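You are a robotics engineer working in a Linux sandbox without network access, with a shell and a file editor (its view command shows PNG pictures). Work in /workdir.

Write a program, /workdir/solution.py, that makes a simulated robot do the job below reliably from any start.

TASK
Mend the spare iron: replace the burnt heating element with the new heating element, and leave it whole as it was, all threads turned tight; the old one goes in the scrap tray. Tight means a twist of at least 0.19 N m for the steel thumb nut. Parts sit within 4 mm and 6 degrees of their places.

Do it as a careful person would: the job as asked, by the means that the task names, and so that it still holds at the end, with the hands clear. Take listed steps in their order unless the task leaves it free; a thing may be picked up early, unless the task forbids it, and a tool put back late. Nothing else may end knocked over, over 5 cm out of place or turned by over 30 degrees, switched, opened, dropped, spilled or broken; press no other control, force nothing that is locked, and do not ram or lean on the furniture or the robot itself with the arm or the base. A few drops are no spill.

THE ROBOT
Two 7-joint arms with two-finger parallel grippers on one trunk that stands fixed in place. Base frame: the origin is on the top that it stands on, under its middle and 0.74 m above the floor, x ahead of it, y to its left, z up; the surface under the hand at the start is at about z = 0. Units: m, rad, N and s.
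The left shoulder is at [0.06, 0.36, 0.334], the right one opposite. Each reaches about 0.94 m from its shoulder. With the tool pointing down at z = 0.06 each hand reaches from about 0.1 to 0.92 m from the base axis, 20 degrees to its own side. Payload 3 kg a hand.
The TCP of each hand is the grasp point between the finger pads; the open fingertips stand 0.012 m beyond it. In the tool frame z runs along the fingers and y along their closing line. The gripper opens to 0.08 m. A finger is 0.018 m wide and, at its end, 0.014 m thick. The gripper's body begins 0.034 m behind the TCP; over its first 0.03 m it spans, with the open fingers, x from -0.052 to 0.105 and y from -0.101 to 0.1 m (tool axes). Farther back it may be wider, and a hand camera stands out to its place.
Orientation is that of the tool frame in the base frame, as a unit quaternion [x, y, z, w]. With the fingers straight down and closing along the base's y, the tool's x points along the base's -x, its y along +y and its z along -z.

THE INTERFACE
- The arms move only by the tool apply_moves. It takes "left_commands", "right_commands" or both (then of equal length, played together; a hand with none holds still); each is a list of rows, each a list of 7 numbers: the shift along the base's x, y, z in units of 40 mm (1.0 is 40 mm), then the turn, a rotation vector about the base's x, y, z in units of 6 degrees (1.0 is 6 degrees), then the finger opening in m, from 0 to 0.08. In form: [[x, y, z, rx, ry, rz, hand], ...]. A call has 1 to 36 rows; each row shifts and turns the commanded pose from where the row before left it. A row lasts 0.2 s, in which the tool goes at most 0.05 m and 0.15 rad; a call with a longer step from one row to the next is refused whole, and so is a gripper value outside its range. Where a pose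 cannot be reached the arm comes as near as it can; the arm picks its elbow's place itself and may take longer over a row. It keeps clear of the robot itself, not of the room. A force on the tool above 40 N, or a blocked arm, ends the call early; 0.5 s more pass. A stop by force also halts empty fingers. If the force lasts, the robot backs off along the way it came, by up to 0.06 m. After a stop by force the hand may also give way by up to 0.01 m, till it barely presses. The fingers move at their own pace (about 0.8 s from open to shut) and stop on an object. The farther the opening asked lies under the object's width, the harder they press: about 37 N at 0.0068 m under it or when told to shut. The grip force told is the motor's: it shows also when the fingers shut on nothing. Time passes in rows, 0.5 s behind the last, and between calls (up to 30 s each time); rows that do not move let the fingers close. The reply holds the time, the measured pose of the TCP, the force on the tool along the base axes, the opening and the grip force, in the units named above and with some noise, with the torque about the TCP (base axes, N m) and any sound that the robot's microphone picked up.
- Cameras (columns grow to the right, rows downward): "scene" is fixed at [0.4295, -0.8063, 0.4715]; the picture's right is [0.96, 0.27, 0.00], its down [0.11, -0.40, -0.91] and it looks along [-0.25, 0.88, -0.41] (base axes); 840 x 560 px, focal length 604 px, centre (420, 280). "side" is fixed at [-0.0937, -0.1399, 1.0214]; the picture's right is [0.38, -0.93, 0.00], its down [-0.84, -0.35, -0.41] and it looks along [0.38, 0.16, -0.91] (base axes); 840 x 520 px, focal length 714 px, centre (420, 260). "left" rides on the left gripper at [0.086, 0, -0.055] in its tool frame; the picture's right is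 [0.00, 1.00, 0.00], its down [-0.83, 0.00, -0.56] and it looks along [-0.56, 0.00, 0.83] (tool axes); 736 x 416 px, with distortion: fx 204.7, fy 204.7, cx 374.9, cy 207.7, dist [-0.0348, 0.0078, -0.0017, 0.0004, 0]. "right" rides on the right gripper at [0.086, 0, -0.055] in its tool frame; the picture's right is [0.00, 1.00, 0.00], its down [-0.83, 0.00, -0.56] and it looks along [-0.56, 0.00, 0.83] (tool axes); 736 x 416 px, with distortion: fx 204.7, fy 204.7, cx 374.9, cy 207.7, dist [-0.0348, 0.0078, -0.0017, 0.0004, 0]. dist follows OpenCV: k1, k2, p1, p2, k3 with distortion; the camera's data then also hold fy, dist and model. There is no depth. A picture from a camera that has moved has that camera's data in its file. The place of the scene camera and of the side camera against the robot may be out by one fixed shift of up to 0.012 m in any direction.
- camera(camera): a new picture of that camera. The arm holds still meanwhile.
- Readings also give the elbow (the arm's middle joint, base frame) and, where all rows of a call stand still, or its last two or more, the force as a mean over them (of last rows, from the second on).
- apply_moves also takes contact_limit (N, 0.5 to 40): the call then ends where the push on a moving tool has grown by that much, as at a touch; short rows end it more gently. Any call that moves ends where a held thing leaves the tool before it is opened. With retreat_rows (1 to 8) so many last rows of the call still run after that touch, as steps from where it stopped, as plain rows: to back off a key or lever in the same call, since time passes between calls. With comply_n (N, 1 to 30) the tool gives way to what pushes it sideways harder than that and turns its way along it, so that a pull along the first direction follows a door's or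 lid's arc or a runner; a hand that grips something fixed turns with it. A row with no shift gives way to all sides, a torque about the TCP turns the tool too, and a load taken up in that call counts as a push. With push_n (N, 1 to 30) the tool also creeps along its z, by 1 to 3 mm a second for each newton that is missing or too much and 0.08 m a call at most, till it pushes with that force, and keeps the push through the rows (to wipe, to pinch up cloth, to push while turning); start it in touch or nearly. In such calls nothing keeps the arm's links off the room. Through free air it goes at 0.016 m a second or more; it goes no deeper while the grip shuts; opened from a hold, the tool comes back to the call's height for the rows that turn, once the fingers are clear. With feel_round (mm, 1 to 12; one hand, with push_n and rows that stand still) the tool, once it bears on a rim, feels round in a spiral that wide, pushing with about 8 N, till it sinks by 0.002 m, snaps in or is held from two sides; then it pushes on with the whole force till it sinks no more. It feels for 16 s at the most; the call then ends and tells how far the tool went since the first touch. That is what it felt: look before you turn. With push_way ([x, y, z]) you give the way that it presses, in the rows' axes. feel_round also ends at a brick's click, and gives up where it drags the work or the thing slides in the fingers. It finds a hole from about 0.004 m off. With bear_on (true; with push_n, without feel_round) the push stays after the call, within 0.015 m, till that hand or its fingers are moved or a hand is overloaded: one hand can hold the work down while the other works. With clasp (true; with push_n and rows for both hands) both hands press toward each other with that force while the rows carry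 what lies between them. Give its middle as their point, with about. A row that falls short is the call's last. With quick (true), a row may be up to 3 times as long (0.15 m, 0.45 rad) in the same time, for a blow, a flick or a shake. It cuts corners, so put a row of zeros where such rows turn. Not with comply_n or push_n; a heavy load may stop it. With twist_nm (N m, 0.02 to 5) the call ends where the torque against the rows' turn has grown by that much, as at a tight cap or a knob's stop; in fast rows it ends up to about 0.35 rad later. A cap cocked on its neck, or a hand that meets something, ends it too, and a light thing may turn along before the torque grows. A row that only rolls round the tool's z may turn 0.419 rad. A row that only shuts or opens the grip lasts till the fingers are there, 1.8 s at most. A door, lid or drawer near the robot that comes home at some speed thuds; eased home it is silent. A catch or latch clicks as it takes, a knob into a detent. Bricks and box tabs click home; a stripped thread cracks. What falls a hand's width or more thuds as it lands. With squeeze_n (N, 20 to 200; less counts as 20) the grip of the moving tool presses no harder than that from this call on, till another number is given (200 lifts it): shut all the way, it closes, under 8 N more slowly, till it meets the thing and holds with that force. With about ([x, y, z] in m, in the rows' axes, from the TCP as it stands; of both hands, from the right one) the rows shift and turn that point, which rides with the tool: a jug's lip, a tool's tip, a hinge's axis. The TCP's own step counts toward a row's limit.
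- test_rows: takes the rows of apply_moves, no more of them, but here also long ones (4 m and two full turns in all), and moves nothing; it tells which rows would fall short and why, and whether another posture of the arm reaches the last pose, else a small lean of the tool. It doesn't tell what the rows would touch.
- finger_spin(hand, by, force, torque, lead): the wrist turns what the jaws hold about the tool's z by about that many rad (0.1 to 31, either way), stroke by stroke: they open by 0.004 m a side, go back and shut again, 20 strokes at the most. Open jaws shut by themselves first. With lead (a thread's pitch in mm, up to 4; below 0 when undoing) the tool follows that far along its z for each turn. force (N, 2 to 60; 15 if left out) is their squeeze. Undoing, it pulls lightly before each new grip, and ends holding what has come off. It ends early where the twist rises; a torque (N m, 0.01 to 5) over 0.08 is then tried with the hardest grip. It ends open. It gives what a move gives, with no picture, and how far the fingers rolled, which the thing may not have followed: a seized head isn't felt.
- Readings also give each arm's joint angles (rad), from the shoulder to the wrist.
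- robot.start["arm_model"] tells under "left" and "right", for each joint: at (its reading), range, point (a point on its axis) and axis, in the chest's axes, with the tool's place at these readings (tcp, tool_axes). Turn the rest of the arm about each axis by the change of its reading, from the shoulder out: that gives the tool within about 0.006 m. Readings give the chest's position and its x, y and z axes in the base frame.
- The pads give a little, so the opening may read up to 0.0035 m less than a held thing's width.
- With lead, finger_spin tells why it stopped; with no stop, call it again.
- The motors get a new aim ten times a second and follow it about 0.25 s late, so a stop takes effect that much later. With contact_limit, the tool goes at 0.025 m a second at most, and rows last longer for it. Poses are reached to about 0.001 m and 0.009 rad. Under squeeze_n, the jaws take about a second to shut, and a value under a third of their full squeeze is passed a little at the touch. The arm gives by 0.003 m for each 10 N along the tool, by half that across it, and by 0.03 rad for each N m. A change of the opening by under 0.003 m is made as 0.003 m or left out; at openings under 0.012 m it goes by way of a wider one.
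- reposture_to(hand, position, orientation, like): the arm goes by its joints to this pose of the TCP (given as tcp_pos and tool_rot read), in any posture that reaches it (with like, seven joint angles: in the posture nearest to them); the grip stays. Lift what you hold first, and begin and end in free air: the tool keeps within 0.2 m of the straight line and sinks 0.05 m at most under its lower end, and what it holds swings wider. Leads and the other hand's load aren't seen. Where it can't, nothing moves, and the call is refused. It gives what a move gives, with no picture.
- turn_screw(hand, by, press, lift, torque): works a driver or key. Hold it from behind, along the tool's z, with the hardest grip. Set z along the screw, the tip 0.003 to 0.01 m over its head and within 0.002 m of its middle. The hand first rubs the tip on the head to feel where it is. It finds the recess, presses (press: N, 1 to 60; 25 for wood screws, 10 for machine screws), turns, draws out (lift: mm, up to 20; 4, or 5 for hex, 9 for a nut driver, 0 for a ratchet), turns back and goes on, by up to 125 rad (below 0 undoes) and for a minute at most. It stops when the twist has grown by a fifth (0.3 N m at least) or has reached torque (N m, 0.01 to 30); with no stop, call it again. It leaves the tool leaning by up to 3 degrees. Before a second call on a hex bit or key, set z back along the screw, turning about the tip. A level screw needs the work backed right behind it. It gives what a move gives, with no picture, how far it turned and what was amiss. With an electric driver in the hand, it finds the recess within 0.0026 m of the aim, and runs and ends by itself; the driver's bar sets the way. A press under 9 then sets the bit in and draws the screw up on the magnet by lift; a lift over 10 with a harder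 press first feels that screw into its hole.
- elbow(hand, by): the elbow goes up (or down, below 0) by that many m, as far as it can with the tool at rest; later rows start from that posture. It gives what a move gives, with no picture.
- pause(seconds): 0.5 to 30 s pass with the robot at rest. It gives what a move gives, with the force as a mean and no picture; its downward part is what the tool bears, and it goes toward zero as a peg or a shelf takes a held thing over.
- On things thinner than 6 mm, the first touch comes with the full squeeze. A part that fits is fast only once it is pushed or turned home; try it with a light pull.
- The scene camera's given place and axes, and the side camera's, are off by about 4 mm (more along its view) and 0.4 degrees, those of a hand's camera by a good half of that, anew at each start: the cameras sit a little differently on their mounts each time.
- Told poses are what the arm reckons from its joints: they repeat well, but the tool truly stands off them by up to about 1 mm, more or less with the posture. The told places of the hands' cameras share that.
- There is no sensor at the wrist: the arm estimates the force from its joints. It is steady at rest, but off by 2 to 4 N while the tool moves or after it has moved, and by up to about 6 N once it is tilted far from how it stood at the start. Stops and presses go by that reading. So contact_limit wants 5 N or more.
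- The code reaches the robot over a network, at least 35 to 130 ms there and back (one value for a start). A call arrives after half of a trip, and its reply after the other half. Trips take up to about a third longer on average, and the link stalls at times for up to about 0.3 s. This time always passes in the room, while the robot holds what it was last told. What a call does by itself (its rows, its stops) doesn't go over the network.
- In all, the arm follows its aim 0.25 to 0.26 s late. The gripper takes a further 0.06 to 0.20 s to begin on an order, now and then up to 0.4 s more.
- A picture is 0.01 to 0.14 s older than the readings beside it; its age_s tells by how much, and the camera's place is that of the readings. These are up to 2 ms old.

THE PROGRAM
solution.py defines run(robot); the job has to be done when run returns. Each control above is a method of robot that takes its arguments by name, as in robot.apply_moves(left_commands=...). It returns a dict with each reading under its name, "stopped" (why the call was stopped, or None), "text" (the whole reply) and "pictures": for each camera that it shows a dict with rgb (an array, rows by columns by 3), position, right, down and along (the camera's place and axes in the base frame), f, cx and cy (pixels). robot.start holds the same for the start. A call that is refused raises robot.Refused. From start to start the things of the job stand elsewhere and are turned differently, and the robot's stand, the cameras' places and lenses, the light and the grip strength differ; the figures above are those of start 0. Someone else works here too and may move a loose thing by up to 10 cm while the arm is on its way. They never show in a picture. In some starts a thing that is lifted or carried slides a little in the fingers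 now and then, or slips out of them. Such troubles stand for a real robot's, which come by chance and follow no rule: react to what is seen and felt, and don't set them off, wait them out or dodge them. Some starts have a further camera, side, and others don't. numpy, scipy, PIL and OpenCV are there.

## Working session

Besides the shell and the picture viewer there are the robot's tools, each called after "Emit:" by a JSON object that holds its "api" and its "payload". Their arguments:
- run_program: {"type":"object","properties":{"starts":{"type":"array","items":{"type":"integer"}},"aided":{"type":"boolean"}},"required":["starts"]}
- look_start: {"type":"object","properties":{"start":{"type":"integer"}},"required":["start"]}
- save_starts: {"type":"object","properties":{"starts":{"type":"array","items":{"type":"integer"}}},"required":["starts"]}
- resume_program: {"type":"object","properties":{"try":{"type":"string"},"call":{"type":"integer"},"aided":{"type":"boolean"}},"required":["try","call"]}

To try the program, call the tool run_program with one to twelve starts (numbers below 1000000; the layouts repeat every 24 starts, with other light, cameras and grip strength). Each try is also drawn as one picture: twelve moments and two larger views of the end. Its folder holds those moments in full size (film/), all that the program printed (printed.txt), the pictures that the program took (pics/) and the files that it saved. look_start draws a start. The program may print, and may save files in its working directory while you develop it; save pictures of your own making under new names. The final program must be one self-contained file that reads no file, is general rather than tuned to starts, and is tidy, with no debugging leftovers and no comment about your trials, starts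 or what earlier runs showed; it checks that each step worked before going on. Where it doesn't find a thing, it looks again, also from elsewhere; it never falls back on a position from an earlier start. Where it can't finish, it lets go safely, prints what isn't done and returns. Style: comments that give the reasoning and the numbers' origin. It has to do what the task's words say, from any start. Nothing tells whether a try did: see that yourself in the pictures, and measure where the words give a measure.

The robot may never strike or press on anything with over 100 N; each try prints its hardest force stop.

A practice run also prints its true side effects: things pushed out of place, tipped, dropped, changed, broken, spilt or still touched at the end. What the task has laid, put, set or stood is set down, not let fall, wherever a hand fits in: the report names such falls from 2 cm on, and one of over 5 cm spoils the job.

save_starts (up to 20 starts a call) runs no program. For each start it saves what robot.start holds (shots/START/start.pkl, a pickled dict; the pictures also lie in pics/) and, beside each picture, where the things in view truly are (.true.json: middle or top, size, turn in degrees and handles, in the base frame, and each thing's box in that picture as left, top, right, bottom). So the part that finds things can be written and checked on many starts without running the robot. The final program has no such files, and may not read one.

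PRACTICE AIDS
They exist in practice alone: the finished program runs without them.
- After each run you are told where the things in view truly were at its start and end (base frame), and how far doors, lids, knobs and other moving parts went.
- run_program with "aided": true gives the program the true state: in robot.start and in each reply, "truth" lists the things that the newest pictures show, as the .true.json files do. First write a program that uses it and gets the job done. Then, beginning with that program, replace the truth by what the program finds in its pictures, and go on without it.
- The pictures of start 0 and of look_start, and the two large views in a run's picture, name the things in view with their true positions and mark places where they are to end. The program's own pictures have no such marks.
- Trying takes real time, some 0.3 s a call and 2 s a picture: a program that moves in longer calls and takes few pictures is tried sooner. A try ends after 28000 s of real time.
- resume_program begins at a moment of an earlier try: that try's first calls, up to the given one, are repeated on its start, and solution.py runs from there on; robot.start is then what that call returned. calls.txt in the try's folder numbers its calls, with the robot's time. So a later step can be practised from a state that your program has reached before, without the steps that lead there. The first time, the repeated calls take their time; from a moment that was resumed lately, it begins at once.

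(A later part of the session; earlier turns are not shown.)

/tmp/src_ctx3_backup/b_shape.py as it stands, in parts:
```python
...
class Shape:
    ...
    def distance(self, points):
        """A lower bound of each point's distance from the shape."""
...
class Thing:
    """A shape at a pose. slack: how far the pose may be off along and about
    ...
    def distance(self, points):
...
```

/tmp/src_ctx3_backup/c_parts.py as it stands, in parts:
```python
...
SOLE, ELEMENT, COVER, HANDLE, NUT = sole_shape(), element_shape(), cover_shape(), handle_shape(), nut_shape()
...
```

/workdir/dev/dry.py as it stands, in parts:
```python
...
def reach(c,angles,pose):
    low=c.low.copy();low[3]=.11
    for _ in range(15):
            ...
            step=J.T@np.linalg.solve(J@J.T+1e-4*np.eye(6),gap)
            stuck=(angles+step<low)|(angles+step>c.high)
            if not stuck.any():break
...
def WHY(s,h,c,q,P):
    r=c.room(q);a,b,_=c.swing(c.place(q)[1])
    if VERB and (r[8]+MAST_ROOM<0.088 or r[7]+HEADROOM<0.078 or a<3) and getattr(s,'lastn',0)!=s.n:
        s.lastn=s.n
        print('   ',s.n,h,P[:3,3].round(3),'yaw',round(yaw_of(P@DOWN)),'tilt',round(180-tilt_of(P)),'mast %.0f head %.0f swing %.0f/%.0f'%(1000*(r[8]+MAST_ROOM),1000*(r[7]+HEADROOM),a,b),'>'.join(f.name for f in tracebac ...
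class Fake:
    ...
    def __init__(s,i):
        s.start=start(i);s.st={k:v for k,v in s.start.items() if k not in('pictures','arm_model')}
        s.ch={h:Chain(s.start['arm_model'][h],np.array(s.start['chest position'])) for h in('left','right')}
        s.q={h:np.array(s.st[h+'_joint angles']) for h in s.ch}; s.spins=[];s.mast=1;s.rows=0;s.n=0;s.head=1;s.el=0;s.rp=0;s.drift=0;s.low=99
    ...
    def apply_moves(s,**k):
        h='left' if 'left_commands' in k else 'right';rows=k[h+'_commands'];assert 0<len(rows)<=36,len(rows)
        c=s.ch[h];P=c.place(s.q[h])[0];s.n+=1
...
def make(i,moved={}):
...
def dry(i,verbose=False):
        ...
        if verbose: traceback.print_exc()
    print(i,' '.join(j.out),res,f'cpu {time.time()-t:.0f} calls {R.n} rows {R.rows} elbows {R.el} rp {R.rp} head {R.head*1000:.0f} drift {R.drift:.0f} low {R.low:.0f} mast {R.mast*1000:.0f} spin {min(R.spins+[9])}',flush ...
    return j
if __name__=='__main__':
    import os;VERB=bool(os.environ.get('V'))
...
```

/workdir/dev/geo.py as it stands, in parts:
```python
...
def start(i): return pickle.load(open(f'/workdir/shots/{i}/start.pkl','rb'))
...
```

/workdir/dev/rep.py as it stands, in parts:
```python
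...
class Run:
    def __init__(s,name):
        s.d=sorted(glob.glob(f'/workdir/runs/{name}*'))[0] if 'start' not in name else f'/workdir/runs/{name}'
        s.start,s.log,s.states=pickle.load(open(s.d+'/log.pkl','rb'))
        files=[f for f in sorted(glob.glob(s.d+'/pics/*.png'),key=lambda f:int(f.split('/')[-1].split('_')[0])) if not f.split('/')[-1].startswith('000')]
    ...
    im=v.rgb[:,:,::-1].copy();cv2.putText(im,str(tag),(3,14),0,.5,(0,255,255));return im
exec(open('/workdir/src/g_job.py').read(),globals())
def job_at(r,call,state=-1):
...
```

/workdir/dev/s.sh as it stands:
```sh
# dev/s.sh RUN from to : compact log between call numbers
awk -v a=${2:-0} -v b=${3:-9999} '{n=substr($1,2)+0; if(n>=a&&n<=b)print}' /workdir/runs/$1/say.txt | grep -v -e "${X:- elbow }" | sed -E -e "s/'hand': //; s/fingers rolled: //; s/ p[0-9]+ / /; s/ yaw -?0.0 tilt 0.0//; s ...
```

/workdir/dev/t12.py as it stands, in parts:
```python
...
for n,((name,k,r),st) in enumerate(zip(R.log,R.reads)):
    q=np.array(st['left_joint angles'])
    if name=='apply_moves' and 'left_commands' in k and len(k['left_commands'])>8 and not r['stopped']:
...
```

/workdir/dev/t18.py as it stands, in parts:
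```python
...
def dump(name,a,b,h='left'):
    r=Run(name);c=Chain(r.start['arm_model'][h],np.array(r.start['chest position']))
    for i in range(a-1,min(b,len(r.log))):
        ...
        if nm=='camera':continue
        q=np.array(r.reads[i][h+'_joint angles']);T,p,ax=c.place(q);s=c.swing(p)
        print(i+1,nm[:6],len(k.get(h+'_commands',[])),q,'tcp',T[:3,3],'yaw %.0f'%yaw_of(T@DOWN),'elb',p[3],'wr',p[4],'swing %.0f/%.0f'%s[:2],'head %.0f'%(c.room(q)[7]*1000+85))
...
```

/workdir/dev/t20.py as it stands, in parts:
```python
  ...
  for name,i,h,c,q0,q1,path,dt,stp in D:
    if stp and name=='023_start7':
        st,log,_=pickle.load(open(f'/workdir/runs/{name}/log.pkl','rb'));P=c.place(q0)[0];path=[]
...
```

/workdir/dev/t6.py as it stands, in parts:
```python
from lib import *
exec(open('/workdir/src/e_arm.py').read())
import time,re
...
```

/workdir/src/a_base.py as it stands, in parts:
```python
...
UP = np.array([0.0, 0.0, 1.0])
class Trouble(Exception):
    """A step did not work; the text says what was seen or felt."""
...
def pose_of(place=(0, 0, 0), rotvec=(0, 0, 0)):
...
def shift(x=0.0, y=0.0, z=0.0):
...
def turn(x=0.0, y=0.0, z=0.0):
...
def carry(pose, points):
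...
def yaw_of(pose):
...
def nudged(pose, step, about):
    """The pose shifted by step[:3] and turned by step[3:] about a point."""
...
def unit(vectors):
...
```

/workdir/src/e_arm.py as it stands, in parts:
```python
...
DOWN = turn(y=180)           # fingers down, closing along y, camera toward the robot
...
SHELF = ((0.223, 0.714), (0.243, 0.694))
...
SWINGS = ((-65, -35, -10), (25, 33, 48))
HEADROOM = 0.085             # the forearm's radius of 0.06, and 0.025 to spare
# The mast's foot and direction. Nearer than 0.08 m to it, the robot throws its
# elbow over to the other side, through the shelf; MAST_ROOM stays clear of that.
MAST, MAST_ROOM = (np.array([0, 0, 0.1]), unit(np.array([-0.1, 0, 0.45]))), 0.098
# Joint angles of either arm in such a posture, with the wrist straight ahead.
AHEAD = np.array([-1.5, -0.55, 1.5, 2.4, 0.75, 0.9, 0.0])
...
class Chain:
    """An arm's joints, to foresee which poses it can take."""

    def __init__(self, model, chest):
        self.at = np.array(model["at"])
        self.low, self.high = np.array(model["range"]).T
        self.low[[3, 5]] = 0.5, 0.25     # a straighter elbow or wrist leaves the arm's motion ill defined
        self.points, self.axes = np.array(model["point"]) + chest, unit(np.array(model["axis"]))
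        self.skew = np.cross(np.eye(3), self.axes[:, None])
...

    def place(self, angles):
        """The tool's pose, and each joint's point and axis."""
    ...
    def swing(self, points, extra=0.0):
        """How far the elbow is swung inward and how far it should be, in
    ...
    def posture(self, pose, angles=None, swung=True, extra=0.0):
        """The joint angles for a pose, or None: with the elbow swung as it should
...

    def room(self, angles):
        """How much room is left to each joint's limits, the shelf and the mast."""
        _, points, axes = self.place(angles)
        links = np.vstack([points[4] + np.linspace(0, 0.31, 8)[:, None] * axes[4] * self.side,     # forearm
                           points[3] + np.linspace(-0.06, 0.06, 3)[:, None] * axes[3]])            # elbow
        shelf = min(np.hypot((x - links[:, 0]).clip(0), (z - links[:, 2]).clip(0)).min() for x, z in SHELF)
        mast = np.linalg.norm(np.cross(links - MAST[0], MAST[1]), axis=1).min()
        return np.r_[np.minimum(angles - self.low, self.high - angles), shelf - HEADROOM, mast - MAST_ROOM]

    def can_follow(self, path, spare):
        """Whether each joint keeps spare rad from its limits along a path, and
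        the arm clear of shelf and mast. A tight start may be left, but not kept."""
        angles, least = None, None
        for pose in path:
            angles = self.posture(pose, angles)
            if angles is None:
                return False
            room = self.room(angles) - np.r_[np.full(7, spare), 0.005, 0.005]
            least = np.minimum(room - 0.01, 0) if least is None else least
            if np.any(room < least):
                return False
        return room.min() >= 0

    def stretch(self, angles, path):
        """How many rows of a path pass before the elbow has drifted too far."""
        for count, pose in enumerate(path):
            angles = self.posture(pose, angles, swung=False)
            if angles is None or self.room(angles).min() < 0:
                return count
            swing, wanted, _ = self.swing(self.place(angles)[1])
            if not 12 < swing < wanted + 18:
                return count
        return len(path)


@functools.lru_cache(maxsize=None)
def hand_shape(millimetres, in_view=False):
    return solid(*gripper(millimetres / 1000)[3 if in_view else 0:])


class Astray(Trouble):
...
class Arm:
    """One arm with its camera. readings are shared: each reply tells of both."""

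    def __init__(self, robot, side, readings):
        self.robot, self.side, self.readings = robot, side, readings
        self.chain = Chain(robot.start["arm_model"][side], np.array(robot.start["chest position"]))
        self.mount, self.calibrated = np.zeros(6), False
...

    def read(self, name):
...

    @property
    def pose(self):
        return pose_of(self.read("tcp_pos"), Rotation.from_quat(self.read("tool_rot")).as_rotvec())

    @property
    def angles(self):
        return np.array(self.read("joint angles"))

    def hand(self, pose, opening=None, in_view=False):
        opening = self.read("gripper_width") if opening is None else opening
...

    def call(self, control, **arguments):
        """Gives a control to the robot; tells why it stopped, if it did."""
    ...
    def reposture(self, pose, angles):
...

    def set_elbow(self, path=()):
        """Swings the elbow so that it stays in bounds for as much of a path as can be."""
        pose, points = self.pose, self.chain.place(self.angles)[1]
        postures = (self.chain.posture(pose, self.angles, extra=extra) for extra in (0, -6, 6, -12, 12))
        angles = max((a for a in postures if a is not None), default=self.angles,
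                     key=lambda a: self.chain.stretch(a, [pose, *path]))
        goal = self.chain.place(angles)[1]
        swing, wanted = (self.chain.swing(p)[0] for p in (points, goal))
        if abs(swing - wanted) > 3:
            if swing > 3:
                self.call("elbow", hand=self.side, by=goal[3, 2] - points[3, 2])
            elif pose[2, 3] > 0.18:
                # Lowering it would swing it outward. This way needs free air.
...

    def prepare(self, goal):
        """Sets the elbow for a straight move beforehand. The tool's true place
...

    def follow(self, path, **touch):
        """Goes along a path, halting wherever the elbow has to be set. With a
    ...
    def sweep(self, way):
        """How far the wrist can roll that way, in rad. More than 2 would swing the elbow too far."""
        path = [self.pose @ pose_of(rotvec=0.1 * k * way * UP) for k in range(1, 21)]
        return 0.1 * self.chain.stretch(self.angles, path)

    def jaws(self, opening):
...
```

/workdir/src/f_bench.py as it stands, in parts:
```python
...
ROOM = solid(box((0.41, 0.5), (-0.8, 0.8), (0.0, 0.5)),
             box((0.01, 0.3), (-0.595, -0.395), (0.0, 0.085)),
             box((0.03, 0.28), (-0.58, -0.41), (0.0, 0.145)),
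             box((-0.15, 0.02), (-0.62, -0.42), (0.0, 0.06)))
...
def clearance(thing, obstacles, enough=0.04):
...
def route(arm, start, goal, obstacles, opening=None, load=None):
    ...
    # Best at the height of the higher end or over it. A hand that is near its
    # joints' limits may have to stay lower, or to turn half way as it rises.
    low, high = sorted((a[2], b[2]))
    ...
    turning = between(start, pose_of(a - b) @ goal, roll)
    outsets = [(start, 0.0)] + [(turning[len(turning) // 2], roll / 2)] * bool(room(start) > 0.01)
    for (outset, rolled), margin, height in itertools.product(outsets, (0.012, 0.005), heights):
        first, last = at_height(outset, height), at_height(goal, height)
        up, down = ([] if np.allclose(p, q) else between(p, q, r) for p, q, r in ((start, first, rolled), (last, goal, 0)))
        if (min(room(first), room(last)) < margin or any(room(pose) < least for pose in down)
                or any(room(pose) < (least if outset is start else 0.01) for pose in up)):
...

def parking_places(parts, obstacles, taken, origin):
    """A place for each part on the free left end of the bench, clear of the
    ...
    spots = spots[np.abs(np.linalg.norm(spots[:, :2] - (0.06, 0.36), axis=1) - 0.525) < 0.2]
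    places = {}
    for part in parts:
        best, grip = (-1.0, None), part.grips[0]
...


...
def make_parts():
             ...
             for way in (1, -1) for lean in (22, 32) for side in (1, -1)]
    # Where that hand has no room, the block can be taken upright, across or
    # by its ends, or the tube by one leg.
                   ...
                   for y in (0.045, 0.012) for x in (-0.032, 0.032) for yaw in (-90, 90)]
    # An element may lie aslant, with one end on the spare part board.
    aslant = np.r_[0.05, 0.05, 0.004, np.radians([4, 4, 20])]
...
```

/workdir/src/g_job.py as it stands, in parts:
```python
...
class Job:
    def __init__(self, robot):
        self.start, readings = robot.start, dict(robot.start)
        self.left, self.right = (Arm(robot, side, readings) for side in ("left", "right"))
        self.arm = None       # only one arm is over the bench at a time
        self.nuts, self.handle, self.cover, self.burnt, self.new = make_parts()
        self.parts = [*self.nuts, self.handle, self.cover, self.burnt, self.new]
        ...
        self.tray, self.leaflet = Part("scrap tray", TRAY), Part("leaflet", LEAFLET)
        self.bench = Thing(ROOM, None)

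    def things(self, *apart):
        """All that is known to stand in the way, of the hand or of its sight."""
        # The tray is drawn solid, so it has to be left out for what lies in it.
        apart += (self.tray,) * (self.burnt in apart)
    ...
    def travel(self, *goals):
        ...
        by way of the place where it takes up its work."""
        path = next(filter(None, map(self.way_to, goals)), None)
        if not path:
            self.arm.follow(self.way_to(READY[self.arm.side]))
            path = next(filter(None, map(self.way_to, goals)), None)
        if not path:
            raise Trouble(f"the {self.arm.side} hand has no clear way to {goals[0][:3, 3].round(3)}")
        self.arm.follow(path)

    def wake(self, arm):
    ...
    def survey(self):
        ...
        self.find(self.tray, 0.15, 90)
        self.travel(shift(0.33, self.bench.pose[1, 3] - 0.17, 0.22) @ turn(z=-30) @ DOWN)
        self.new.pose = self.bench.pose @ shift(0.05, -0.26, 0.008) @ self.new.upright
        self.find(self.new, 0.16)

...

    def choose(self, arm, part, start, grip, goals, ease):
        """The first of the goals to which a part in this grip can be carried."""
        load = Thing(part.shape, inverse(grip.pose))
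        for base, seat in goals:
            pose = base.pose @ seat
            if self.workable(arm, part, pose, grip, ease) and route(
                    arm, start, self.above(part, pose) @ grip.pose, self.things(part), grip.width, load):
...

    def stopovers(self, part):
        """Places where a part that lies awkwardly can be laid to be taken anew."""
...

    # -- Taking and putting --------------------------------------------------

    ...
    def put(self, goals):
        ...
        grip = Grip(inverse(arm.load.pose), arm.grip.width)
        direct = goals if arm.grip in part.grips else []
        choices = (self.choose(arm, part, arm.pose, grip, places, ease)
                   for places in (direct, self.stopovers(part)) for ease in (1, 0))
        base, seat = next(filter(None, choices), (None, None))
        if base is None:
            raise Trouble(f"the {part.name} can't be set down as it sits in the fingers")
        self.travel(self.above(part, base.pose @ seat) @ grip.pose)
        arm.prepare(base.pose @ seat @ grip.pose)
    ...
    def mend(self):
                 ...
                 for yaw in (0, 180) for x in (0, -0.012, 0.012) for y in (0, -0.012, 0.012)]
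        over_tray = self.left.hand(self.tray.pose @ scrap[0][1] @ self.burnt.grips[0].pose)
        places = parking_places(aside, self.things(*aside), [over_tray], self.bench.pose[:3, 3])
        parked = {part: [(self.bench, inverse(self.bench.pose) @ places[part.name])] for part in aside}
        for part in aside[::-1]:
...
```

```bash
cd /workdir/dev; python3 - <<'E'
from t18 import *
import os
exec(open('/workdir/src/f_bench.py').read())
F=Thing(FEET,np.eye(4));D=[]
for d in sorted(glob.glob('/workdir/runs/02[34]_*')):
    nm=os.path.basename(d)
    if not os.path.exists(d+'/log.pkl'): continue
    r=Run(nm);C={h:Chain(r.start['arm_model'][h],np.array(r.start['chest position'])) for h in('left','right')};o=[]
    for i,(n,k,rep) in enumerate(r.log):
        if n=='camera' or i<5:continue
        h=k.get('hand') or ('left' if 'left_commands' in k else 'right');c=C[h]
        q=np.array(r.reads[i][h+'_joint angles']);T,p,ax=c.place(q)
        H=Thing(hand_shape(40),T);P=carry(T,H.shape.probes);dd=F.distance(P)
        o.append((round(dd.min()*1000),nm[2:],i+1,P[dd.argmin()].round(2).tolist(),'meet' in rep['text']))
        if 'meet' in rep['text'] and nm=='024_start0' and i==604: print(rep['text'][rep['text'].index('out of reach'):][:200],q,o[-1],c.room(q))
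    D+=sorted(o)[:1]
for x in sorted(D)[:8]:print(x)
r=Run('024_start7');c=Chain(r.start['arm_model']['left'],np.array(r.start['chest position']));q=np.array(r.reads[108]['left_joint angles']);T=c.place(q)[0]
for k in range(0,21,2):
    q=c.posture(T@pose_of(rotvec=-.1*k*UP),q,swung=False);U,p,ax=c.place(q);P=carry(U,hand_shape(40).probes)
    print('%.0f'%yaw_of(U@DOWN),q,'feet %.0f'%(F.distance(P).min()*1000),'sh %.0f'%(1000*np.linalg.norm(p[4]-[.06,-.36,.334])),'hub %.0f'%(1000*np.linalg.norm(p[4]-.08*ax[5]-[.06,-.36,.334])),'mast %.0f'%(c.room(q)[8]*1000+98),'sw %.0f'%c.swing(p)[0])
for nm,n in(('024_start9',256),('024_start9',247),('024_start7',23),('024_start0',249),('023_start7',26)):
    r=Run(nm);q=np.array(r.reads[n-1]['left_joint angles']);U,p,ax=c.place(q);o=np.array([.06,-.36,.334])
    f=p[4]+np.linspace(0,.3,7)[:,None]*ax[4]
    print(nm,n,[(1000*np.linalg.norm(f+s*ax[5]-o,axis=1).min()).round() for s in(0,-.08)],U[:3,3],np.array(r.reads[n-1]['right_joint angles']))
E
```

```text
out of reach, approached as far as the arm can: row 1 (row 1: the arm would meet the robot's body; short by 0.008 m and 0.0 rad)
right_tcp_pos: [0.2686, -0.6359, 0.246]
right_tool_rot: [0.341, 0.94, 0 [ 2.86  1.1  -1.71  2.63  1.21  1.23  0.26] (122, '4_start0', 605, [0.14, 0.03, 0.22], True) [ 0.01  0.63  1.15  0.41  1.65  0.98  1.81  0.23 -0.  ]
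(5, '4_start7', 136, [0.16, -0.27, 0.25], False)
(38, '3_start7', 19, [0.18, -0.24, 0.29], False)
(41, '4_start14', 264, [0.19, -0.24, 0.24], False)
(42, '4_start1', 386, [0.17, -0.23, 0.21], False)
(43, '4_start9', 124, [0.16, -0.22, 0.21], False)
(48, '4_start0', 177, [0.13, -0.03, 0.15], False)
(57, '3_start1', 61, [0.21, -0.24, 0.23], False)
(58, '3_start10', 65, [0.21, -0.24, 0.22], False)
-40 [-1.22 -0.45  2.48  2.11  0.42  0.71  0.28] feet 7 sh 274 hub 209 mast 169 sw 16
-29 [-1.18 -0.46  2.44  2.11  0.45  0.72  0.46] feet 5 sh 273 hub 206 mast 165 sw 17
-17 [-1.15 -0.47  2.41  2.11  0.48  0.73  0.64] feet 10 sh 272 hub 204 mast 161 sw 18
-6 [-1.12 -0.49  2.37  2.11  0.51  0.73  0.82] feet 21 sh 270 hub 202 mast 157 sw 19
6 [-1.09 -0.51  2.34  2.1   0.54  0.74  1.  ] feet 29 sh 269 hub 200 mast 153 sw 20
17 [-1.05 -0.52  2.3   2.1   0.57  0.76  1.18] feet 17 sh 267 hub 197 mast 149 sw 22
28 [-1.02 -0.54  2.27  2.1   0.6   0.77  1.36] feet 17 sh 265 hub 195 mast 143 sw 23
40 [-0.99 -0.56  2.23  2.09  0.63  0.78  1.54] feet 17 sh 264 hub 192 mast 136 sw 25
51 [-0.96 -0.58  2.2   2.09  0.67  0.8   1.72] feet 17 sh 262 hub 190 mast 128 sw 26
63 [-0.94 -0.61  2.17  2.09  0.7   0.81  1.9 ] feet 17 sh 260 hub 188 mast 120 sw 28
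74 [-0.91 -0.63  2.14  2.08  0.74  0.83  2.08] feet 17 sh 259 hub 185 mast 112 sw 30
024_start9 256 [np.float64(246.0), np.float64(177.0)] [ 0.35 -0.29  0.08] [-0.51 -0.55 -0.44  2.8  -0.29  0.88 -0.01]
024_start9 247 [np.float64(255.0), np.float64(193.0)] [ 0.38 -0.29  0.09] [-0.51 -0.55 -0.44  2.8  -0.29  0.88 -0.01]
024_start7 23 [np.float64(257.0), np.float64(188.0)] [ 0.33 -0.32  0.22] [-0.5  -0.55 -0.45  2.8  -0.3   0.88 -0.01]
024_start0 249 [np.float64(264.0), np.float64(195.0)] [ 0.32 -0.34  0.08] [-0.51 -0.55 -0.44  2.8  -0.29  0.88 -0.01]
023_start7 26 [np.float64(256.0), np.float64(186.0)] [ 0.33 -0.32  0.22] [-0.51 -0.55 -0.44  2.8  -0.29  0.88 -0.01]
```

```bash
cd /workdir
python3 - <<'E'
p='src/e_arm.py';s=open(p).read()
def rep(a,b):
    global s
    assert s.count(a)==1,(s.count(a),a)
    s=s.replace(a,b)
rep('''# Joint angles of either arm in such''','''# The same holds nearer than this to the middle of the other arm's shoulder:
# for the forearm's axis, and for the hub that stands 0.08 m out from the wrist.
SHOULDER_ROOM = np.array([[0.252], [0.184]])
# Joint angles of either arm in such''')
rep('''    """An arm's joints, to foresee which poses it can take."""

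    def __init__(self, model, chest):
        self.at = np.array(model["at"])
        self.low, self.high = np.array(model["range"]).T
        self.low[[3, 5]] = 0.5, 0.25     # a straighter elbow or wrist leaves the arm's motion ill defined
''','''    """An arm's joints, to foresee which poses it can take. tall: the things
    on the bench that stand high enough for the wrist to meet them."""

    def __init__(self, model, chest, tall):
        self.at, self.tall = np.array(model["at"]), tall
        self.low, self.high = np.array(model["range"]).T
        # A straighter shoulder, elbow or wrist leaves the arm's motion ill defined.
        self.high[1], self.low[[3, 5]] = -0.08, (0.5, 0.25)
        # The elbow can't be swung while one of these is within 0.2 rad of its end.
        self.low[[0, 2]] += 0.22
        self.high[[0, 2]] -= 0.22
''')
a=s.index("    def room(self, angles):");b=s.index("@functools.lru_cache")
s=s[:a]+'''    def room(self, angles):
        """How much room is left to each joint's limits, and to the shelf, the
        mast, the other shoulder and the tall things."""
        _, points, axes = self.place(angles)
        forearm = points[4] + np.linspace(0, 0.31, 8)[:, None] * axes[4] * self.side
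        links = np.vstack([forearm, points[3] + np.linspace(-0.06, 0.06, 3)[:, None] * axes[3]])
        wrist = np.array([forearm[:2], points[4] + np.outer((-0.08, 0.08), axes[5])])
        shelf = min(np.hypot((x - links[:, 0]).clip(0), (z - links[:, 2]).clip(0)).min() for x, z in SHELF)
        mast = np.linalg.norm(np.cross(links - MAST[0], MAST[1]), axis=1).min()
        shoulder = np.linalg.norm(wrist - points[1] * [1, -1, 1], axis=2) - SHOULDER_ROOM
        tall = min([thing.distance(wrist).min() for thing in self.tall if thing.pose is not None], default=1)
        return np.r_[np.minimum(angles - self.low, self.high - angles),
                     shelf - HEADROOM, mast - MAST_ROOM, shoulder.min(), tall - WRIST_ROOM]

    def can_follow(self, path, spare):
        """Whether each joint keeps spare rad from its limits along a path, and
        the arm has room. A tight start may be left, but not kept."""
        angles, least = None, None
        for pose in path:
            angles = self.posture(pose, angles)
            if angles is None:
                return False
            room = self.room(angles) - np.repeat([spare, 0.004], (7, 4))
            least = np.minimum(room - 0.01, 0) if least is None else least
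            if np.any(room < least):
                return False
        return room.min() >= 0

    def leeway(self, angles):
        """The room, and how much farther the elbow may drift either way, in rad."""
        swing, wanted, _ = self.swing(self.place(angles)[1])
        return np.r_[self.room(angles), np.radians([swing - 10, wanted + 18 - swing])]

    def stretch(self, angles, path):
        """How many rows of a path pass before the leeway is used up."""
        least = np.minimum(self.leeway(angles) - 0.001, 0)
        for count, pose in enumerate(path):
            angles = self.posture(pose, angles, swung=False)
            if angles is None or np.any(self.leeway(angles) < least):
                return count
        return len(path)


'''+s[b:]
rep('''HEADROOM = 0.085             # the forearm's radius of 0.06, and 0.025 to spare
''','''HEADROOM = 0.085             # the forearm's radius of 0.06, and 0.025 to spare
WRIST_ROOM = 0.067           # the wrist's radius of 0.055, and 0.012 to spare
''')
rep('''    def __init__(self, robot, side, readings):''','''    def __init__(self, robot, side, readings, tall):''')
rep('''np.array(robot.start["chest position"]))''','''np.array(robot.start["chest position"]), tall)''')
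rep('''    def hand(self, pose, opening''','''    @property
    def flipped(self):
        """Whether the shoulder or the elbow has gone over to its other side."""
        return self.angles[1] > 0 or self.chain.swing(self.chain.place(self.angles)[1])[0] < 3

    def hand(self, pose, opening''')
a=s.index("    def set_elbow(self, path=()):");b=s.index("    def prepare(self, goal):")
s=s[:a]+'''    def set_elbow(self, path=()):
        """Swings the elbow so that it stays in bounds for as much of a path as can be."""
        pose, chain = self.pose, self.chain
        postures = (chain.posture(pose, self.angles, extra=extra) for extra in (0, -6, 6, -12, 12))
        angles = max((a for a in postures if a is not None), default=self.angles,
                     key=lambda a: (min(chain.room(a).min(), 0), chain.stretch(a, path)))
        now, then = chain.place(self.angles)[1], chain.place(angles)[1]
        # Lowering a flipped elbow would only swing it farther out.
        if abs(chain.swing(now)[0] - chain.swing(then)[0]) > 3 and not self.flipped:
            self.call("elbow", hand=self.side, by=then[3, 2] - now[3, 2])

'''+s[b:]
rep('''        """How far the wrist can roll that way, in rad. More than 2 would swing the elbow too far."""
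        path = [self.pose @ pose_of(rotvec=0.1 * k * way * UP) for k in range(1, 21)]
        return 0.1 * self.chain.stretch(self.angles, path)
''','''        """How far the wrist can roll that way, in rad. It stays 0.2 short of what
        limits it, as the robot does. More than 2 would swing the elbow too far."""
        path = [self.pose @ pose_of(rotvec=0.1 * k * way * UP) for k in range(1, 23)]
        return 0.1 * max(self.chain.stretch(self.angles, path) - 2, 0)
''')
open(p,'w').write(s)

p='src/f_bench.py';s=open(p).read()
rep('''def parking_places(parts, obstacles, taken, origin):''','''def parking_places(arm, parts, obstacles, taken, origin):''')
rep('''    places = {}
''','''    spots = spots[[arm.chain.can_follow([shift(x, y, 0.02) @ turn(z=-45) @ DOWN], 0.0) for x, y, _ in spots]]
    places = {}
''')
open(p,'w').write(s)

p='src/g_job.py';s=open(p).read()
rep('''        self.start, readings = robot.start, dict(robot.start)
        self.left, self.right = (Arm(robot, side, readings) for side in ("left", "right"))
        self.arm = None       # only one arm is over the bench at a time
''','')
rep('''        self.bench = Thing(ROOM, None)
''','''        self.bench = Thing(ROOM, None)
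        self.start, readings = robot.start, dict(robot.start)
        self.left, self.right = (Arm(robot, side, readings, [self.bench, self.leaflet]) for side in ("left", "right"))
        self.arm = None       # only one arm is over the bench at a time
''')
rep('''        path = next(filter(None, map(self.way_to, goals)), None)
        if not path:
            self.arm.follow(self.way_to(READY[self.arm.side]))
            path = next(filter(None, map(self.way_to, goals)), None)
        if not path:
            raise Trouble(f"the {self.arm.side} hand has no clear way to {goals[0][:3, 3].round(3)}")
        self.arm.follow(path)
''','''        arm, ready = self.arm, READY[self.arm.side]
        path = not arm.flipped and next(filter(None, map(self.way_to, goals)), None)
        if not path:
            arm.follow(self.way_to(ready))
            if arm.flipped:
                arm.reposture(ready, arm.chain.posture(ready))
            path = next(filter(None, map(self.way_to, goals)), None)
        if not path:
            raise Trouble(f"the {arm.side} hand has no clear way to {goals[0][:3, 3].round(3)}")
        arm.follow(path)
''')
rep('''        self.travel(shift(0.33, self.bench.pose[1, 3] - 0.17, 0.22) @ turn(z=-30) @ DOWN)
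''','''        self.travel(*(shift(0.34, self.bench.pose[1, 3] - y, 0.22) @ turn(z=-30) @ DOWN for y in (0.17, 0.14, 0.1)))
''')
rep("places = parking_places(aside,","places = parking_places(self.left, aside,")
open(p,'w').write(s)
E
cd dev; sed -i "s/Chain(s.start\['arm_model'\]\[h\],np.array(s.start\['chest position'\]))/Chain(s.start['arm_model'][h],np.array(s.start['chest position']),[])/" dry.py; sed -i "s/np.array(r.start\['chest position'\]))/np.array(r.start['chest position']),[])/" t18.py
python3 - <<'E'
s=open('dry.py').read()
s=s.replace("low=c.low.copy();low[3]=.11","low=np.array([-2.86,-1.73,-2.86,.1,-2.86,-.58,c.low[6]]);high=np.array([2.86,1.73,2.86,3.04,2.86,3.12,c.high[6]])").replace("(angles+step>c.high)","(angles+step>high)")
s=s.replace("r=c.room(q);a,b,_=","r=getattr(s.job,h).chain.room(q);s.worst=np.minimum(getattr(s,'worst',r),r);a,b,_=")
s=s.replace("or a<3)","or a<3 or r[9]<-.003 or r[10]<-.003)").replace("'mast %.0f head %.0f swing %.0f/%.0f'%(","'sh %.0f tall %.0f mast %.0f head %.0f swing %.0f/%.0f'%(r[9]*1000,r[10]*1000,")
s=s.replace("head {R.head*1000:.0f} drift {R.drift:.0f} low {R.low:.0f} mast {R.mast*1000:.0f}","low {R.low:.0f} joint {R.worst[:7].min():.2f} room {(R.worst[7:]*1000).round().astype(int).tolist()}")
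s=s.replace("calls {R.n} rows {R.rows} elbows","el")
open('dry.py','w').write(s)
E
export OMP_NUM_THREADS=1; (V=1 python3 dry.py $(seq 0 2 23) > d1.txt &  V=1 python3 dry.py $(seq 1 2 23) > d2.txt; wait); cat d1.txt d2.txt | cut -c1-200
```

```text
0 r:l0 f:l0 h:l0 c:l0 b:l0 FAIL neither hand can take the new element where it lies cpu 13 el 15 rp 2 low 10 joint 0.02 room [3, 1, 49, 56] spin 2.0
2 r:l0 f:l0 h:l0 c:l0 b:l0 n:r20 n:r8 n:l0 c:l0 h:l0 f:l0 r:l0 ok cpu 20 el 26 rp 6 low 10 joint 0.04 room [0, 3, 46, 30] spin 1.9
4 r:l0 f:l1 h:l0 c:l0 b:l0 n:r0 c:l0 h:l0 f:l1 r:l0 ok cpu 17 el 24 rp 6 low 10 joint 0.05 room [1, 4, 49, 33] spin 2.0
6 r:l0 f:l0 h:l0 c:l0 b:l0 n:r0 c:l0 h:l0 f:l0 r:l0 ok cpu 22 el 31 rp 6 low 8 joint 0.06 room [0, 3, 45, 40] spin 1.8
8 r:l0 f:l0 h:l0 c:l0 b:l0 n:r0 c:l0 h:l0 f:l0 r:l0 ok cpu 18 el 36 rp 6 low 10 joint 0.02 room [0, 0, 23, 25] spin 2.0
10 r:l0 f:l0 h:l0 c:l0 b:l0 n:l0 c:l0 h:l0 f:l0 r:l0 ok cpu 18 el 30 rp 2 low 10 joint 0.06 room [1, 1, 23, 34] spin 2.0
12 r:l0 f:l0 h:l0 c:l0 b:l0 n:l2 c:l0 h:l0 f:l0 r:l0 ok cpu 18 el 29 rp 2 low 10 joint 0.06 room [0, 3, 35, 41] spin 2.0
14 r:l0 f:l0 h:l0 c:l0 b:l0 n:l0 c:l0 h:l0 f:l0 r:l0 ok cpu 19 el 28 rp 2 low 10 joint 0.08 room [3, 0, 9, 11] spin 2.0
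16 r:l0 f:l0 h:l0 c:l0 b:l0 n:r0 c:l0 h:l0 f:l0 r:l0 ok cpu 22 el 33 rp 6 low 8 joint 0.05 room [1, 3, 45, 62] spin 2.0
18 r:l0 f:l0 h:l0 c:l0 FAIL neither hand can take the burnt element where it lies cpu 16 el 13 rp 2 low 10 joint 0.06 room [1, 1, 75, 13] spin 2.0
20 r:l0 f:l0 h:l0 c:l0 b:l0 n:r1 n:r0 c:l0 h:l0 f:l0 r:l0 ok cpu 24 el 39 rp 6 low 10 joint 0.04 room [1, 1, 30, 42] spin 2.0
22 r:l0 f:l0 h:l0 c:l0 b:l0 n:r1 n:r0 c:l0 h:l0 f:l0 r:l0 ok cpu 26 el 33 rp 6 low 10 joint -0.00 room [3, 0, 30, 52] spin 1.8
1 r:l0 f:l0 h:l0 c:l0 b:l0 n:l0 c:l0 h:l0 f:l0 r:l0 ok cpu 18 el 27 rp 2 low 10 joint 0.06 room [0, 0, 23, 23] spin 1.8
3 r:l0 f:l0 h:l0 c:l0 b:l0 n:r0 c:l0 h:l0 f:l1 r:l0 ok cpu 19 el 32 rp 6 low 10 joint 0.02 room [1, 0, 23, 16] spin 2.0
5 r:l0 f:l0 h:l0 c:l0 b:l0 n:r0 c:l0 h:l0 f:l0 r:l1 ok cpu 22 el 36 rp 6 low 10 joint 0.02 room [1, 0, 31, 27] spin 2.0
7 r:l0 f:l0 h:l0 c:l0 b:l0 n:r15 n:r0 c:l0 h:l0 f:l0 r:l0 ok cpu 21 el 37 rp 6 low 10 joint 0.03 room [0, 0, 3, 30] spin 2.0
9 r:l0 f:l0 h:l0 c:l0 b:l0 n:r11 n:r0 c:l0 h:l0 f:l0 r:l0 ok cpu 21 el 40 rp 6 low 10 joint 0.03 room [0, 1, 23, 40] spin 2.0
11 r:l0 f:l0 h:l0 c:l0 b:l0 n:r0 c:l0 h:l0 f:l0 r:l0 ok cpu 18 el 35 rp 6 low 10 joint 0.07 room [1, -1, 23, 26] spin 2.0
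13 r:l0 f:l0 h:l0 c:l0 b:l0 n:l0 c:l0 h:l0 f:l0 r:l0 ok cpu 17 el 31 rp 2 low 10 joint 0.10 room [2, 0, 26, 37] spin 2.0
15 r:l0 f:l0 h:l0 c:l0 b:l0 n:r0 c:l0 h:l0 f:l0 r:l0 ok cpu 25 el 30 rp 6 low 10 joint 0.03 room [0, 3, 46, 14] spin 2.0
17 r:l0 f:l0 h:l0 c:l0 b:l0 n:r11 n:l0 c:l0 h:l0 f:l0 r:l0 ok cpu 20 el 35 rp 6 low 10 joint 0.02 room [0, 2, 46, 28] spin 2.0
19 r:l0 f:l0 h:l0 c:l0 b:l0 n:r0 c:l0 h:l0 f:l0 r:l0 ok cpu 19 el 29 rp 6 low 10 joint 0.01 room [1, 4, 49, 9] spin 2.0
21 r:l0 f:l0 h:l0 c:l0 b:l0 n:r2(4s) c:l0 h:l0 f:l0 r:l0 ok cpu 28 el 36 rp 6 low 10 joint 0.01 room [0, 1, 49, 7] spin 1.8
23 r:l0 f:l0 h:l0 c:l0 b:l0 n:r0 c:l0 h:l0 f:l0 r:l0 ok cpu 22 el 30 rp 6 low 10 joint 0.07 room [0, 1, 30, 48] spin 2.0
```

```bash
cd /workdir/dev; cat > why.py <<'E'
from dry import *
import dry as D
np.set_printoptions(precision=2,suppress=True,linewidth=200)
def why(j,part,pose):
    names='q1 q2 q3 q4 q5 q6 q7 shelf mast sh tall'.split()
    for k,g in enumerate(part.grips+part.makeshifts):
        o=[]
        for arm in(j.left,j.right):
            low,high=pose@g.pose,j.above(part,pose)@g.pose;t=''
            for P in(low,high):
                q=arm.chain.posture(P)
                if q is None: t+=' noIK';continue
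                r=arm.chain.room(q)-np.repeat([.02,.004],(7,4));t+=' '+(','.join(f"{names[i]}{r[i]:.3f}" for i in np.flatnonzero(r<0)) or 'ok')
            o.append(t)
        cl=min(clearance(j.left.hand(P,g.opening),j.things(part)) for P in(low,high))
        print(k,low[:3,3],'cl %.0f'%(cl*1000),' | '.join(o))
if __name__=='__main__':
    j=dry(0);why(j,j.new,j.new.pose)
    j=dry(18);j.burnt.makeshifts=[];why(j,j.burnt,j.burnt.pose);why(j,j.burnt,j.tray.pose@shift(z=.004)@j.burnt.upright)
    c=j.right.chain;print(c.place(RESTING)[2][1],c.place(RESTING)[1])
E
python3 why.py
```

```text
0 r:l0 f:l0 h:l0 c:l0 b:l0 FAIL neither hand can take the new element where it lies cpu 15 el 15 rp 2 low 10 joint 0.02 room [3, 1, 49, 56] spin 2.0
0 [ 0.3  -0.36  0.04] cl -11  q4-0.017,sh-0.077 q3-0.056,sh-0.092 |  q4-0.047 q4-0.137
1 [ 0.33 -0.33  0.04] cl 40  q3-0.007 ok |  ok ok
2 [ 0.3  -0.36  0.04] cl -22  noIK noIK |  q4-0.075 q4-0.166
3 [ 0.33 -0.33  0.04] cl 40  q3-0.008 ok |  ok ok
4 [ 0.3  -0.36  0.04] cl -11  q4-0.041,q7-0.102,sh-0.077 q3-0.056,q7-0.095,sh-0.092 |  q4-0.047 q4-0.137
5 [ 0.33 -0.33  0.04] cl 27  q3-0.007 ok |  ok ok
6 [ 0.3  -0.36  0.04] cl -22  noIK noIK |  q4-0.075 q4-0.166
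7 [ 0.33 -0.33  0.04] cl 17  q3-0.008 ok |  q7-0.090 q7-0.129
8 [ 0.31 -0.34  0.03] cl 18  q3-0.025,sh-0.026 sh-0.036 |  ok q4-0.012
9 [ 0.31 -0.34  0.03] cl 14  q3-0.025,sh-0.026 sh-0.036 |  ok q4-0.012
10 [ 0.31 -0.34  0.04] cl 9  q3-0.024,sh-0.026 sh-0.036 |  ok q4-0.015
11 [ 0.31 -0.34  0.04] cl 9  q3-0.024,sh-0.026 sh-0.036 |  ok q4-0.015
12 [ 0.31 -0.34  0.04] cl 17  q3-0.008,mast-0.014,sh-0.021 mast-0.008,sh-0.036 |  q6-0.071,q7-0.217 q4-0.006,q6-0.108
13 [ 0.31 -0.34  0.04] cl 17  q3-0.008,mast-0.015,sh-0.021 mast-0.008,sh-0.036 |  q6-0.071 q4-0.006,q6-0.108
14 [ 0.31 -0.34  0.04] cl -2  noIK noIK |  ok ok
15 [ 0.31 -0.34  0.04] cl -2  noIK noIK |  ok ok
16 [ 0.3  -0.29  0.02] cl 40  sh-0.014 sh-0.027 |  ok q4-0.006
17 [ 0.3  -0.29  0.02] cl 40  sh-0.014 sh-0.027 |  ok q4-0.006
18 [ 0.26 -0.34  0.02] cl 18  q3-0.019,mast-0.012,sh-0.057 mast-0.007,sh-0.073 |  q4-0.011 q4-0.149
19 [ 0.26 -0.34  0.02] cl 18  q3-0.019,mast-0.012,sh-0.057 mast-0.007,sh-0.073 |  q4-0.011 q4-0.149
20 [ 0.28 -0.27  0.02] cl 40  mast-0.010,sh-0.018 mast-0.001,sh-0.032 |  ok q4-0.055
21 [ 0.28 -0.27  0.02] cl 40  mast-0.010,sh-0.018 mast-0.001,sh-0.033 |  ok q4-0.055
22 [ 0.24 -0.32  0.02] cl -3  mast-0.024,sh-0.062 mast-0.015,sh-0.079 |  q4-0.050 q4-0.216
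23 [ 0.24 -0.32  0.02] cl -3  mast-0.024,sh-0.062 mast-0.015,sh-0.079 |  q4-0.050 q4-0.216
18 r:l0 f:l0 h:l0 c:l0 FAIL neither hand can take the burnt element where it lies cpu 16 el 13 rp 2 low 10 joint 0.06 room [1, 1, 75, 13] spin 2.0
0 [0.36 0.09 0.05] cl -6  ok ok |  ok ok
1 [0.32 0.09 0.05] cl -6  q6-0.241 ok |  q6-0.127 ok
2 [0.36 0.09 0.05] cl -8  ok ok |  ok ok
3 [0.32 0.09 0.05] cl -8  q5-1.166,q6-0.258 q6-0.130 |  q6-0.122 ok
4 [0.36 0.09 0.05] cl -6  ok ok |  ok ok
5 [0.32 0.09 0.05] cl -6  q6-0.241 ok |  q6-0.127 ok
6 [0.36 0.09 0.05] cl -8  ok ok |  ok ok
7 [0.32 0.09 0.05] cl -8  q5-1.167,q6-0.258 q6-0.130 |  q6-0.122 ok
0 [0.41 0.39 0.03] cl 31  ok ok |  noIK noIK
1 [0.37 0.4  0.03] cl 37  ok ok |  noIK q3-0.065,sh-0.039
2 [0.41 0.39 0.03] cl 23  ok ok |  noIK noIK
3 [0.37 0.4  0.03] cl 5  ok ok |  q3-0.066,sh-0.032 q3-0.059,sh-0.055
4 [0.41 0.39 0.03] cl 31  q7-0.220 q7-0.258 |  noIK noIK
5 [0.37 0.4  0.03] cl 37  ok ok |  noIK q3-0.065,sh-0.039
6 [0.41 0.39 0.03] cl 23  q7-0.287 q7-0.268 |  noIK noIK
7 [0.37 0.4  0.03] cl 5  ok ok |  q3-0.066,sh-0.032 q3-0.059,sh-0.055
[ 0.48  0.88 -0.  ] [[ 0.06 -0.36  0.33]
 [ 0.06 -0.36  0.33]
 [-0.08 -0.28  0.6 ]
 [-0.05 -0.34  0.64]
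 [ 0.2  -0.58  0.45]
 [ 0.2  -0.58  0.45]
 [ 0.27 -0.64  0.35]]
```

```bash
cd /workdir; python3 - <<'E'
p='src/g_job.py';s=open(p).read()
def rep(a,b):
    global s
    assert s.count(a)==1,(s.count(a),a)
    s=s.replace(a,b)
a=s.index("    def stopovers(self, part):");b=s.index("    # -- Taking and putting")
s=s[:a]+'''    def stopovers(self, part, goals):
        """Places where a part that lies awkwardly can be laid, so that a hand
        can take it from there to its goal."""
        base, seat = goals[0]
        able = [(arm, grip) for arm in (self.left, self.right) for grip in part.grips
                if self.workable(arm, part, base.pose @ seat, grip, 0)]
        found = []
        for yaw, y, x in itertools.product((0, 30, -30, 60, -60, 90, -90), (-0.255, -0.2, -0.3), (0.06, 0.1, 0.02, 0.14)):
            seat = shift(x, y) @ turn(z=yaw) @ part.upright
            pose = self.bench.pose @ seat
            if (misfit(part, pose) > 0.02 and clearance(Thing(part.shape, pose), self.things(part)) > 0.01
                    and any(self.workable(arm, part, pose, grip, 1) for arm, grip in able)):
                found.append((self.bench, seat))
        return found

    def plan(self, part, goals):
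        """An arm and a grip with which a part can be both taken and put."""
        for direct in (True, False):
            places = goals if direct else self.stopovers(part, goals)
            grips = part.grips if direct else part.grips + part.makeshifts
            for ease, arm, grip in itertools.product((1, 0), (self.left, self.right), grips):
                high = self.above(part, part.pose) @ grip.pose
                fingers = carry(part.pose @ grip.pose, arm.hand(high, grip.opening).shape.vertices)
                if (fingers[:, 2].min() > 0.0005 and self.workable(arm, part, part.pose, grip, ease)
                        and route(arm, READY[arm.side], high, self.things(), grip.opening)
                        and self.choose(arm, part, high, grip, places, ease)):
                    return arm, grip
        raise Trouble(f"neither hand can take the {part.name} where it lies")

'''+s[b:]
rep('''        direct = goals if arm.grip in part.grips else []
        choices = (self.choose(arm, part, arm.pose, grip, places, ease)
                   for places in (direct, self.stopovers(part)) for ease in (1, 0))
        base, seat = next(filter(None, choices), (None, None))
        if base is None:
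            raise Trouble(f"the {part.name} can't be set down as it sits in the fingers")
''','''        choice = arm.grip in part.grips and self.choose(arm, part, arm.pose, grip, goals, 1, 0)
        choice = choice or self.choose(arm, part, arm.pose, grip, self.stopovers(part, goals), 1, 0)
        if not choice:
            raise Trouble(f"the {part.name} can't be set down as it sits in the fingers")
        base, seat = choice
''')
rep('''    def choose(self, arm, part, start, grip, goals, ease):''','''    def choose(self, arm, part, start, grip, goals, *eases):''')
rep('''        for base, seat in goals:
            pose = base.pose @ seat
''','''        for ease, (base, seat) in itertools.product(eases, goals):
            pose = base.pose @ seat
''')
rep('''        over_tray = self.left.hand(self.tray.pose @ scrap[0][1] @ self.burnt.grips[0].pose)
        places = parking_places(self.left, aside, self.things(*aside), [over_tray], self.bench.pose[:3, 3])
''','''        hands = [self.left.hand(pose @ self.burnt.grips[0].pose) for pose in (self.burnt.pose, self.tray.pose @ scrap[0][1])]
        places = parking_places(self.left, aside, self.things(*aside), hands, self.bench.pose[:3, 3])
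''')
open(p,'w').write(s)
E
cd dev; cat > dry2.py <<'E'
# new element moved at random; only that step
from dry import *
import dry as D
def one(i,seed):
    rng=np.random.default_rng(seed);R,j=make(i)
    j.survey()
    for p in (*j.nuts,j.handle,j.cover,j.burnt): p.pose=None
    P=j.new.pose
    for _ in range(200):
        a=rng.uniform(0,6.3);r=rng.uniform(.04,.1);mid=carry(P,ELEMENT.middle)
        Q=nudged(P,np.r_[r*np.cos(a),r*np.sin(a),0,0,0,rng.uniform(-.8,.8)],mid)
        if clearance(Thing(ELEMENT,Q),[t for t in j.things(j.new)])>.012: break
    j.new.pose=Q;t=time.time()
    try: j.bring(j.new,[(j.sole,np.eye(4))],.004);res='ok'
    except Trouble as e: res='FAIL '+str(e)[:40]
    print(i,seed,carry(Q,ELEMENT.middle)[:2].round(3),round(yaw_of(Q)),' '.join(j.out),res,flush=True)
if __name__=='__main__':
    for i in map(int,sys.argv[2:]): one(i,int(sys.argv[1])*100+i)
E
export OMP_NUM_THREADS=1; (V=1 python3 dry.py 0 2 18 20 22 > d1.txt &  V=1 python3 dry.py 7 9 17 21 > d2.txt; wait); cat d1.txt d2.txt | cut -c1-200;  (python3 dry2.py 1 $(seq 0 23) > d1.txt &  python3 dry2.py 2 $(seq 0 23) > d2.txt; wait); grep -h -c ok d1.txt d2.txt; grep -h -E "FAIL|short|s\)" d1.txt d2.txt
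```

```text
0 r:l0 f:l0 h:l0 c:l0 b:l0 n:r5(4s) n:l0 FAIL the right hand has no clear way to [ 0.33 -0.14  0.22] cpu 25 el 18 rp 4 low 10 joint 0.01 room [3, 1, 49, 56] spin 2.0
2 r:l0 f:l0 h:l0 c:l0 b:l0 n:r20 n:l0 c:l0 h:l0 f:l0 r:l0 ok cpu 26 el 26 rp 6 low 10 joint 0.04 room [0, 3, 46, 30] spin 1.9
18 r:l0 f:l0 h:l0 c:l0 b:l0 n:r0 c:l0 h:l0 f:l0 r:l0 ok cpu 22 el 35 rp 6 low 10 joint 0.02 room [0, 2, 75, 13] spin 2.0
20 r:l0 f:l0 h:l0 c:l0 b:l0 n:r1 n:r0(4s) c:l0 h:l0 f:l0 r:l0 ok cpu 31 el 39 rp 6 low 10 joint 0.04 room [1, 1, 30, 42] spin 2.0
22 r:l0 f:l0 h:l0 c:l0 b:l0 n:r21 n:l0 c:l0 h:l0 f:l0 r:l0 ok cpu 27 el 33 rp 6 low 10 joint 0.00 room [0, 0, 30, 68] spin 1.8
7 r:l0 f:l0 h:l0 c:l0 b:l0 n:r15 n:r0 c:l0 h:l0 f:l0 r:l0 ok cpu 26 el 37 rp 6 low 10 joint 0.03 room [0, 0, 3, 30] spin 2.0
9 r:l0 f:l0 h:l0 c:l0 b:l0 n:r11 n:r0 c:l0 h:l0 f:l0 r:l0 ok cpu 25 el 40 rp 6 low 10 joint 0.03 room [0, 1, 23, 40] spin 2.0
17 r:l0 f:l0 h:l0 c:l0 b:l0 n:r11 n:l0 c:l0 h:l0 f:l0 r:l0 ok cpu 25 el 35 rp 6 low 10 joint 0.02 room [0, 2, 46, 28] spin 2.0
21 r:l0 f:l0 h:l0 c:l0 b:l0 n:r2 c:l0 h:l0 f:l0 r:l0 ok cpu 27 el 36 rp 6 low 10 joint 0.01 room [0, 1, 49, 7] spin 1.8
22
18
0 100 [ 0.267 -0.363] -84 n:r8 n:l0 FAIL the right hand has no clear way to [ 0.3
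2 102 [ 0.276 -0.346] -165  FAIL neither hand can take the new element wh
4 104 [ 0.316 -0.342] -96 n:r8 n:r0(4s) ok
15 115 [ 0.248 -0.375] -101 n:r3(6s) n:l0 ok
0 200 [ 0.196 -0.305] -170  FAIL neither hand can take the new element wh
2 202 [ 0.263 -0.337] 131  FAIL neither hand can take the new element wh
3 203 [ 0.203 -0.425] 3  FAIL neither hand can take the new element wh
11 211 [ 0.348 -0.422] -110  FAIL neither hand can take the new element wh
12 212 [ 0.226 -0.351] 32  FAIL neither hand can take the new element wh
14 214 [ 0.404 -0.364] 94 n:r12 n:r0(3s) ok
20 220 [ 0.314 -0.415] -79 n:r8 n:r0(3s) ok
21 221 [ 0.198 -0.266] -129  FAIL neither hand can take the new element wh
```

```bash
cd /workdir; python3 - <<'E'
p='src/f_bench.py';s=open(p).read()
def rep(a,b):
    global s
    assert s.count(a)==1,(s.count(a),a)
    s=s.replace(a,b)
rep('''    # joints' limits may have to stay lower, or to turn half way as it rises.''','''    # joints' limits may have to stay lower, or to rise turning or reaching out.''')
rep('''    outsets = [(start, 0.0)] + [(turning[len(turning) // 2], roll / 2)] * bool(room(start) > 0.01)
''','''    outsets = [(start, 0.0)]
    if room(start) > 0.01:
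        outward = unit((a - arm.chain.points[1]) * [1, 1, 0])
        outsets += [(turning[len(turning) // 2], roll / 2), (pose_of(0.06 * outward) @ start, 0.0)]
''')
a=s.index("    # Where that hand has no room, the block");b=s.index("    # An element may lie aslant")
s=s[:a]+'''    # Where that hand has no room, the block can be taken across its middle or
    # by its ends, or the tube by one leg; upright, or leaning along the pads.
    holds = [(shift(0, 0.0876, 0.045), 0.0146), (shift(0, 0.0876, 0.046) @ turn(z=90), 0.0684)]
    holds += [(shift(x, y, 0.0345) @ turn(z=90), 0.009) for y in (0.045, 0.012) for x in (-0.032, 0.032)]
    makeshifts = [Grip(hold @ turn(z=yaw) @ turn(y=lean) @ DOWN, width)
                  for lean in (0, 25, -20, 40) for hold, width in holds for yaw in (0, 180)]
'''+s[b:]
open(p,'w').write(s)
E
cd dev; python3 - <<'E'
from dry import *
print(carry(turn(y=25)@DOWN,[[.105,0,-.043],[0,0,-.2]]))
E
export OMP_NUM_THREADS=1; (python3 dry2.py 1 0 2 4 15 > d1.txt; python3 dry2.py 2 0 2 >> d1.txt &  python3 dry2.py 2 3 11 12 21 > d2.txt; python3 dry.py 0 >> d2.txt; wait); cat d1.txt d2.txt
```

```text
[[-0.07698973  0.          0.08334615]
 [ 0.08452365  0.          0.18126156]]
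0 100 [ 0.267 -0.363] -84 n:r24 n:r0 ok
2 102 [ 0.276 -0.346] -165 n:r28(4s) n:r0 ok
4 104 [ 0.316 -0.342] -96 n:r8 n:r0(6s) ok
15 115 [ 0.248 -0.375] -101 n:r3(9s) n:l0 ok
0 200 [ 0.196 -0.305] -170  FAIL neither hand can take the new element wh
2 202 [ 0.263 -0.337] 131 n:r53 n:r0 ok
3 203 [ 0.203 -0.425] 3  FAIL neither hand can take the new element wh
11 211 [ 0.348 -0.422] -110 n:r40(8s) n:l0 ok
12 212 [ 0.226 -0.351] 32 n:r44 n:l0 ok
21 221 [ 0.198 -0.266] -129 n:r46(4s) n:l0 ok
0 r:l0 f:l0 h:l0 c:l0 b:l0 n:r24 n:r0 c:l0 h:l0 f:l1 r:l0 ok cpu 25 el 31 rp 6 low 10 joint 0.02 room [3, 1, 49, 39] spin 2.0
```

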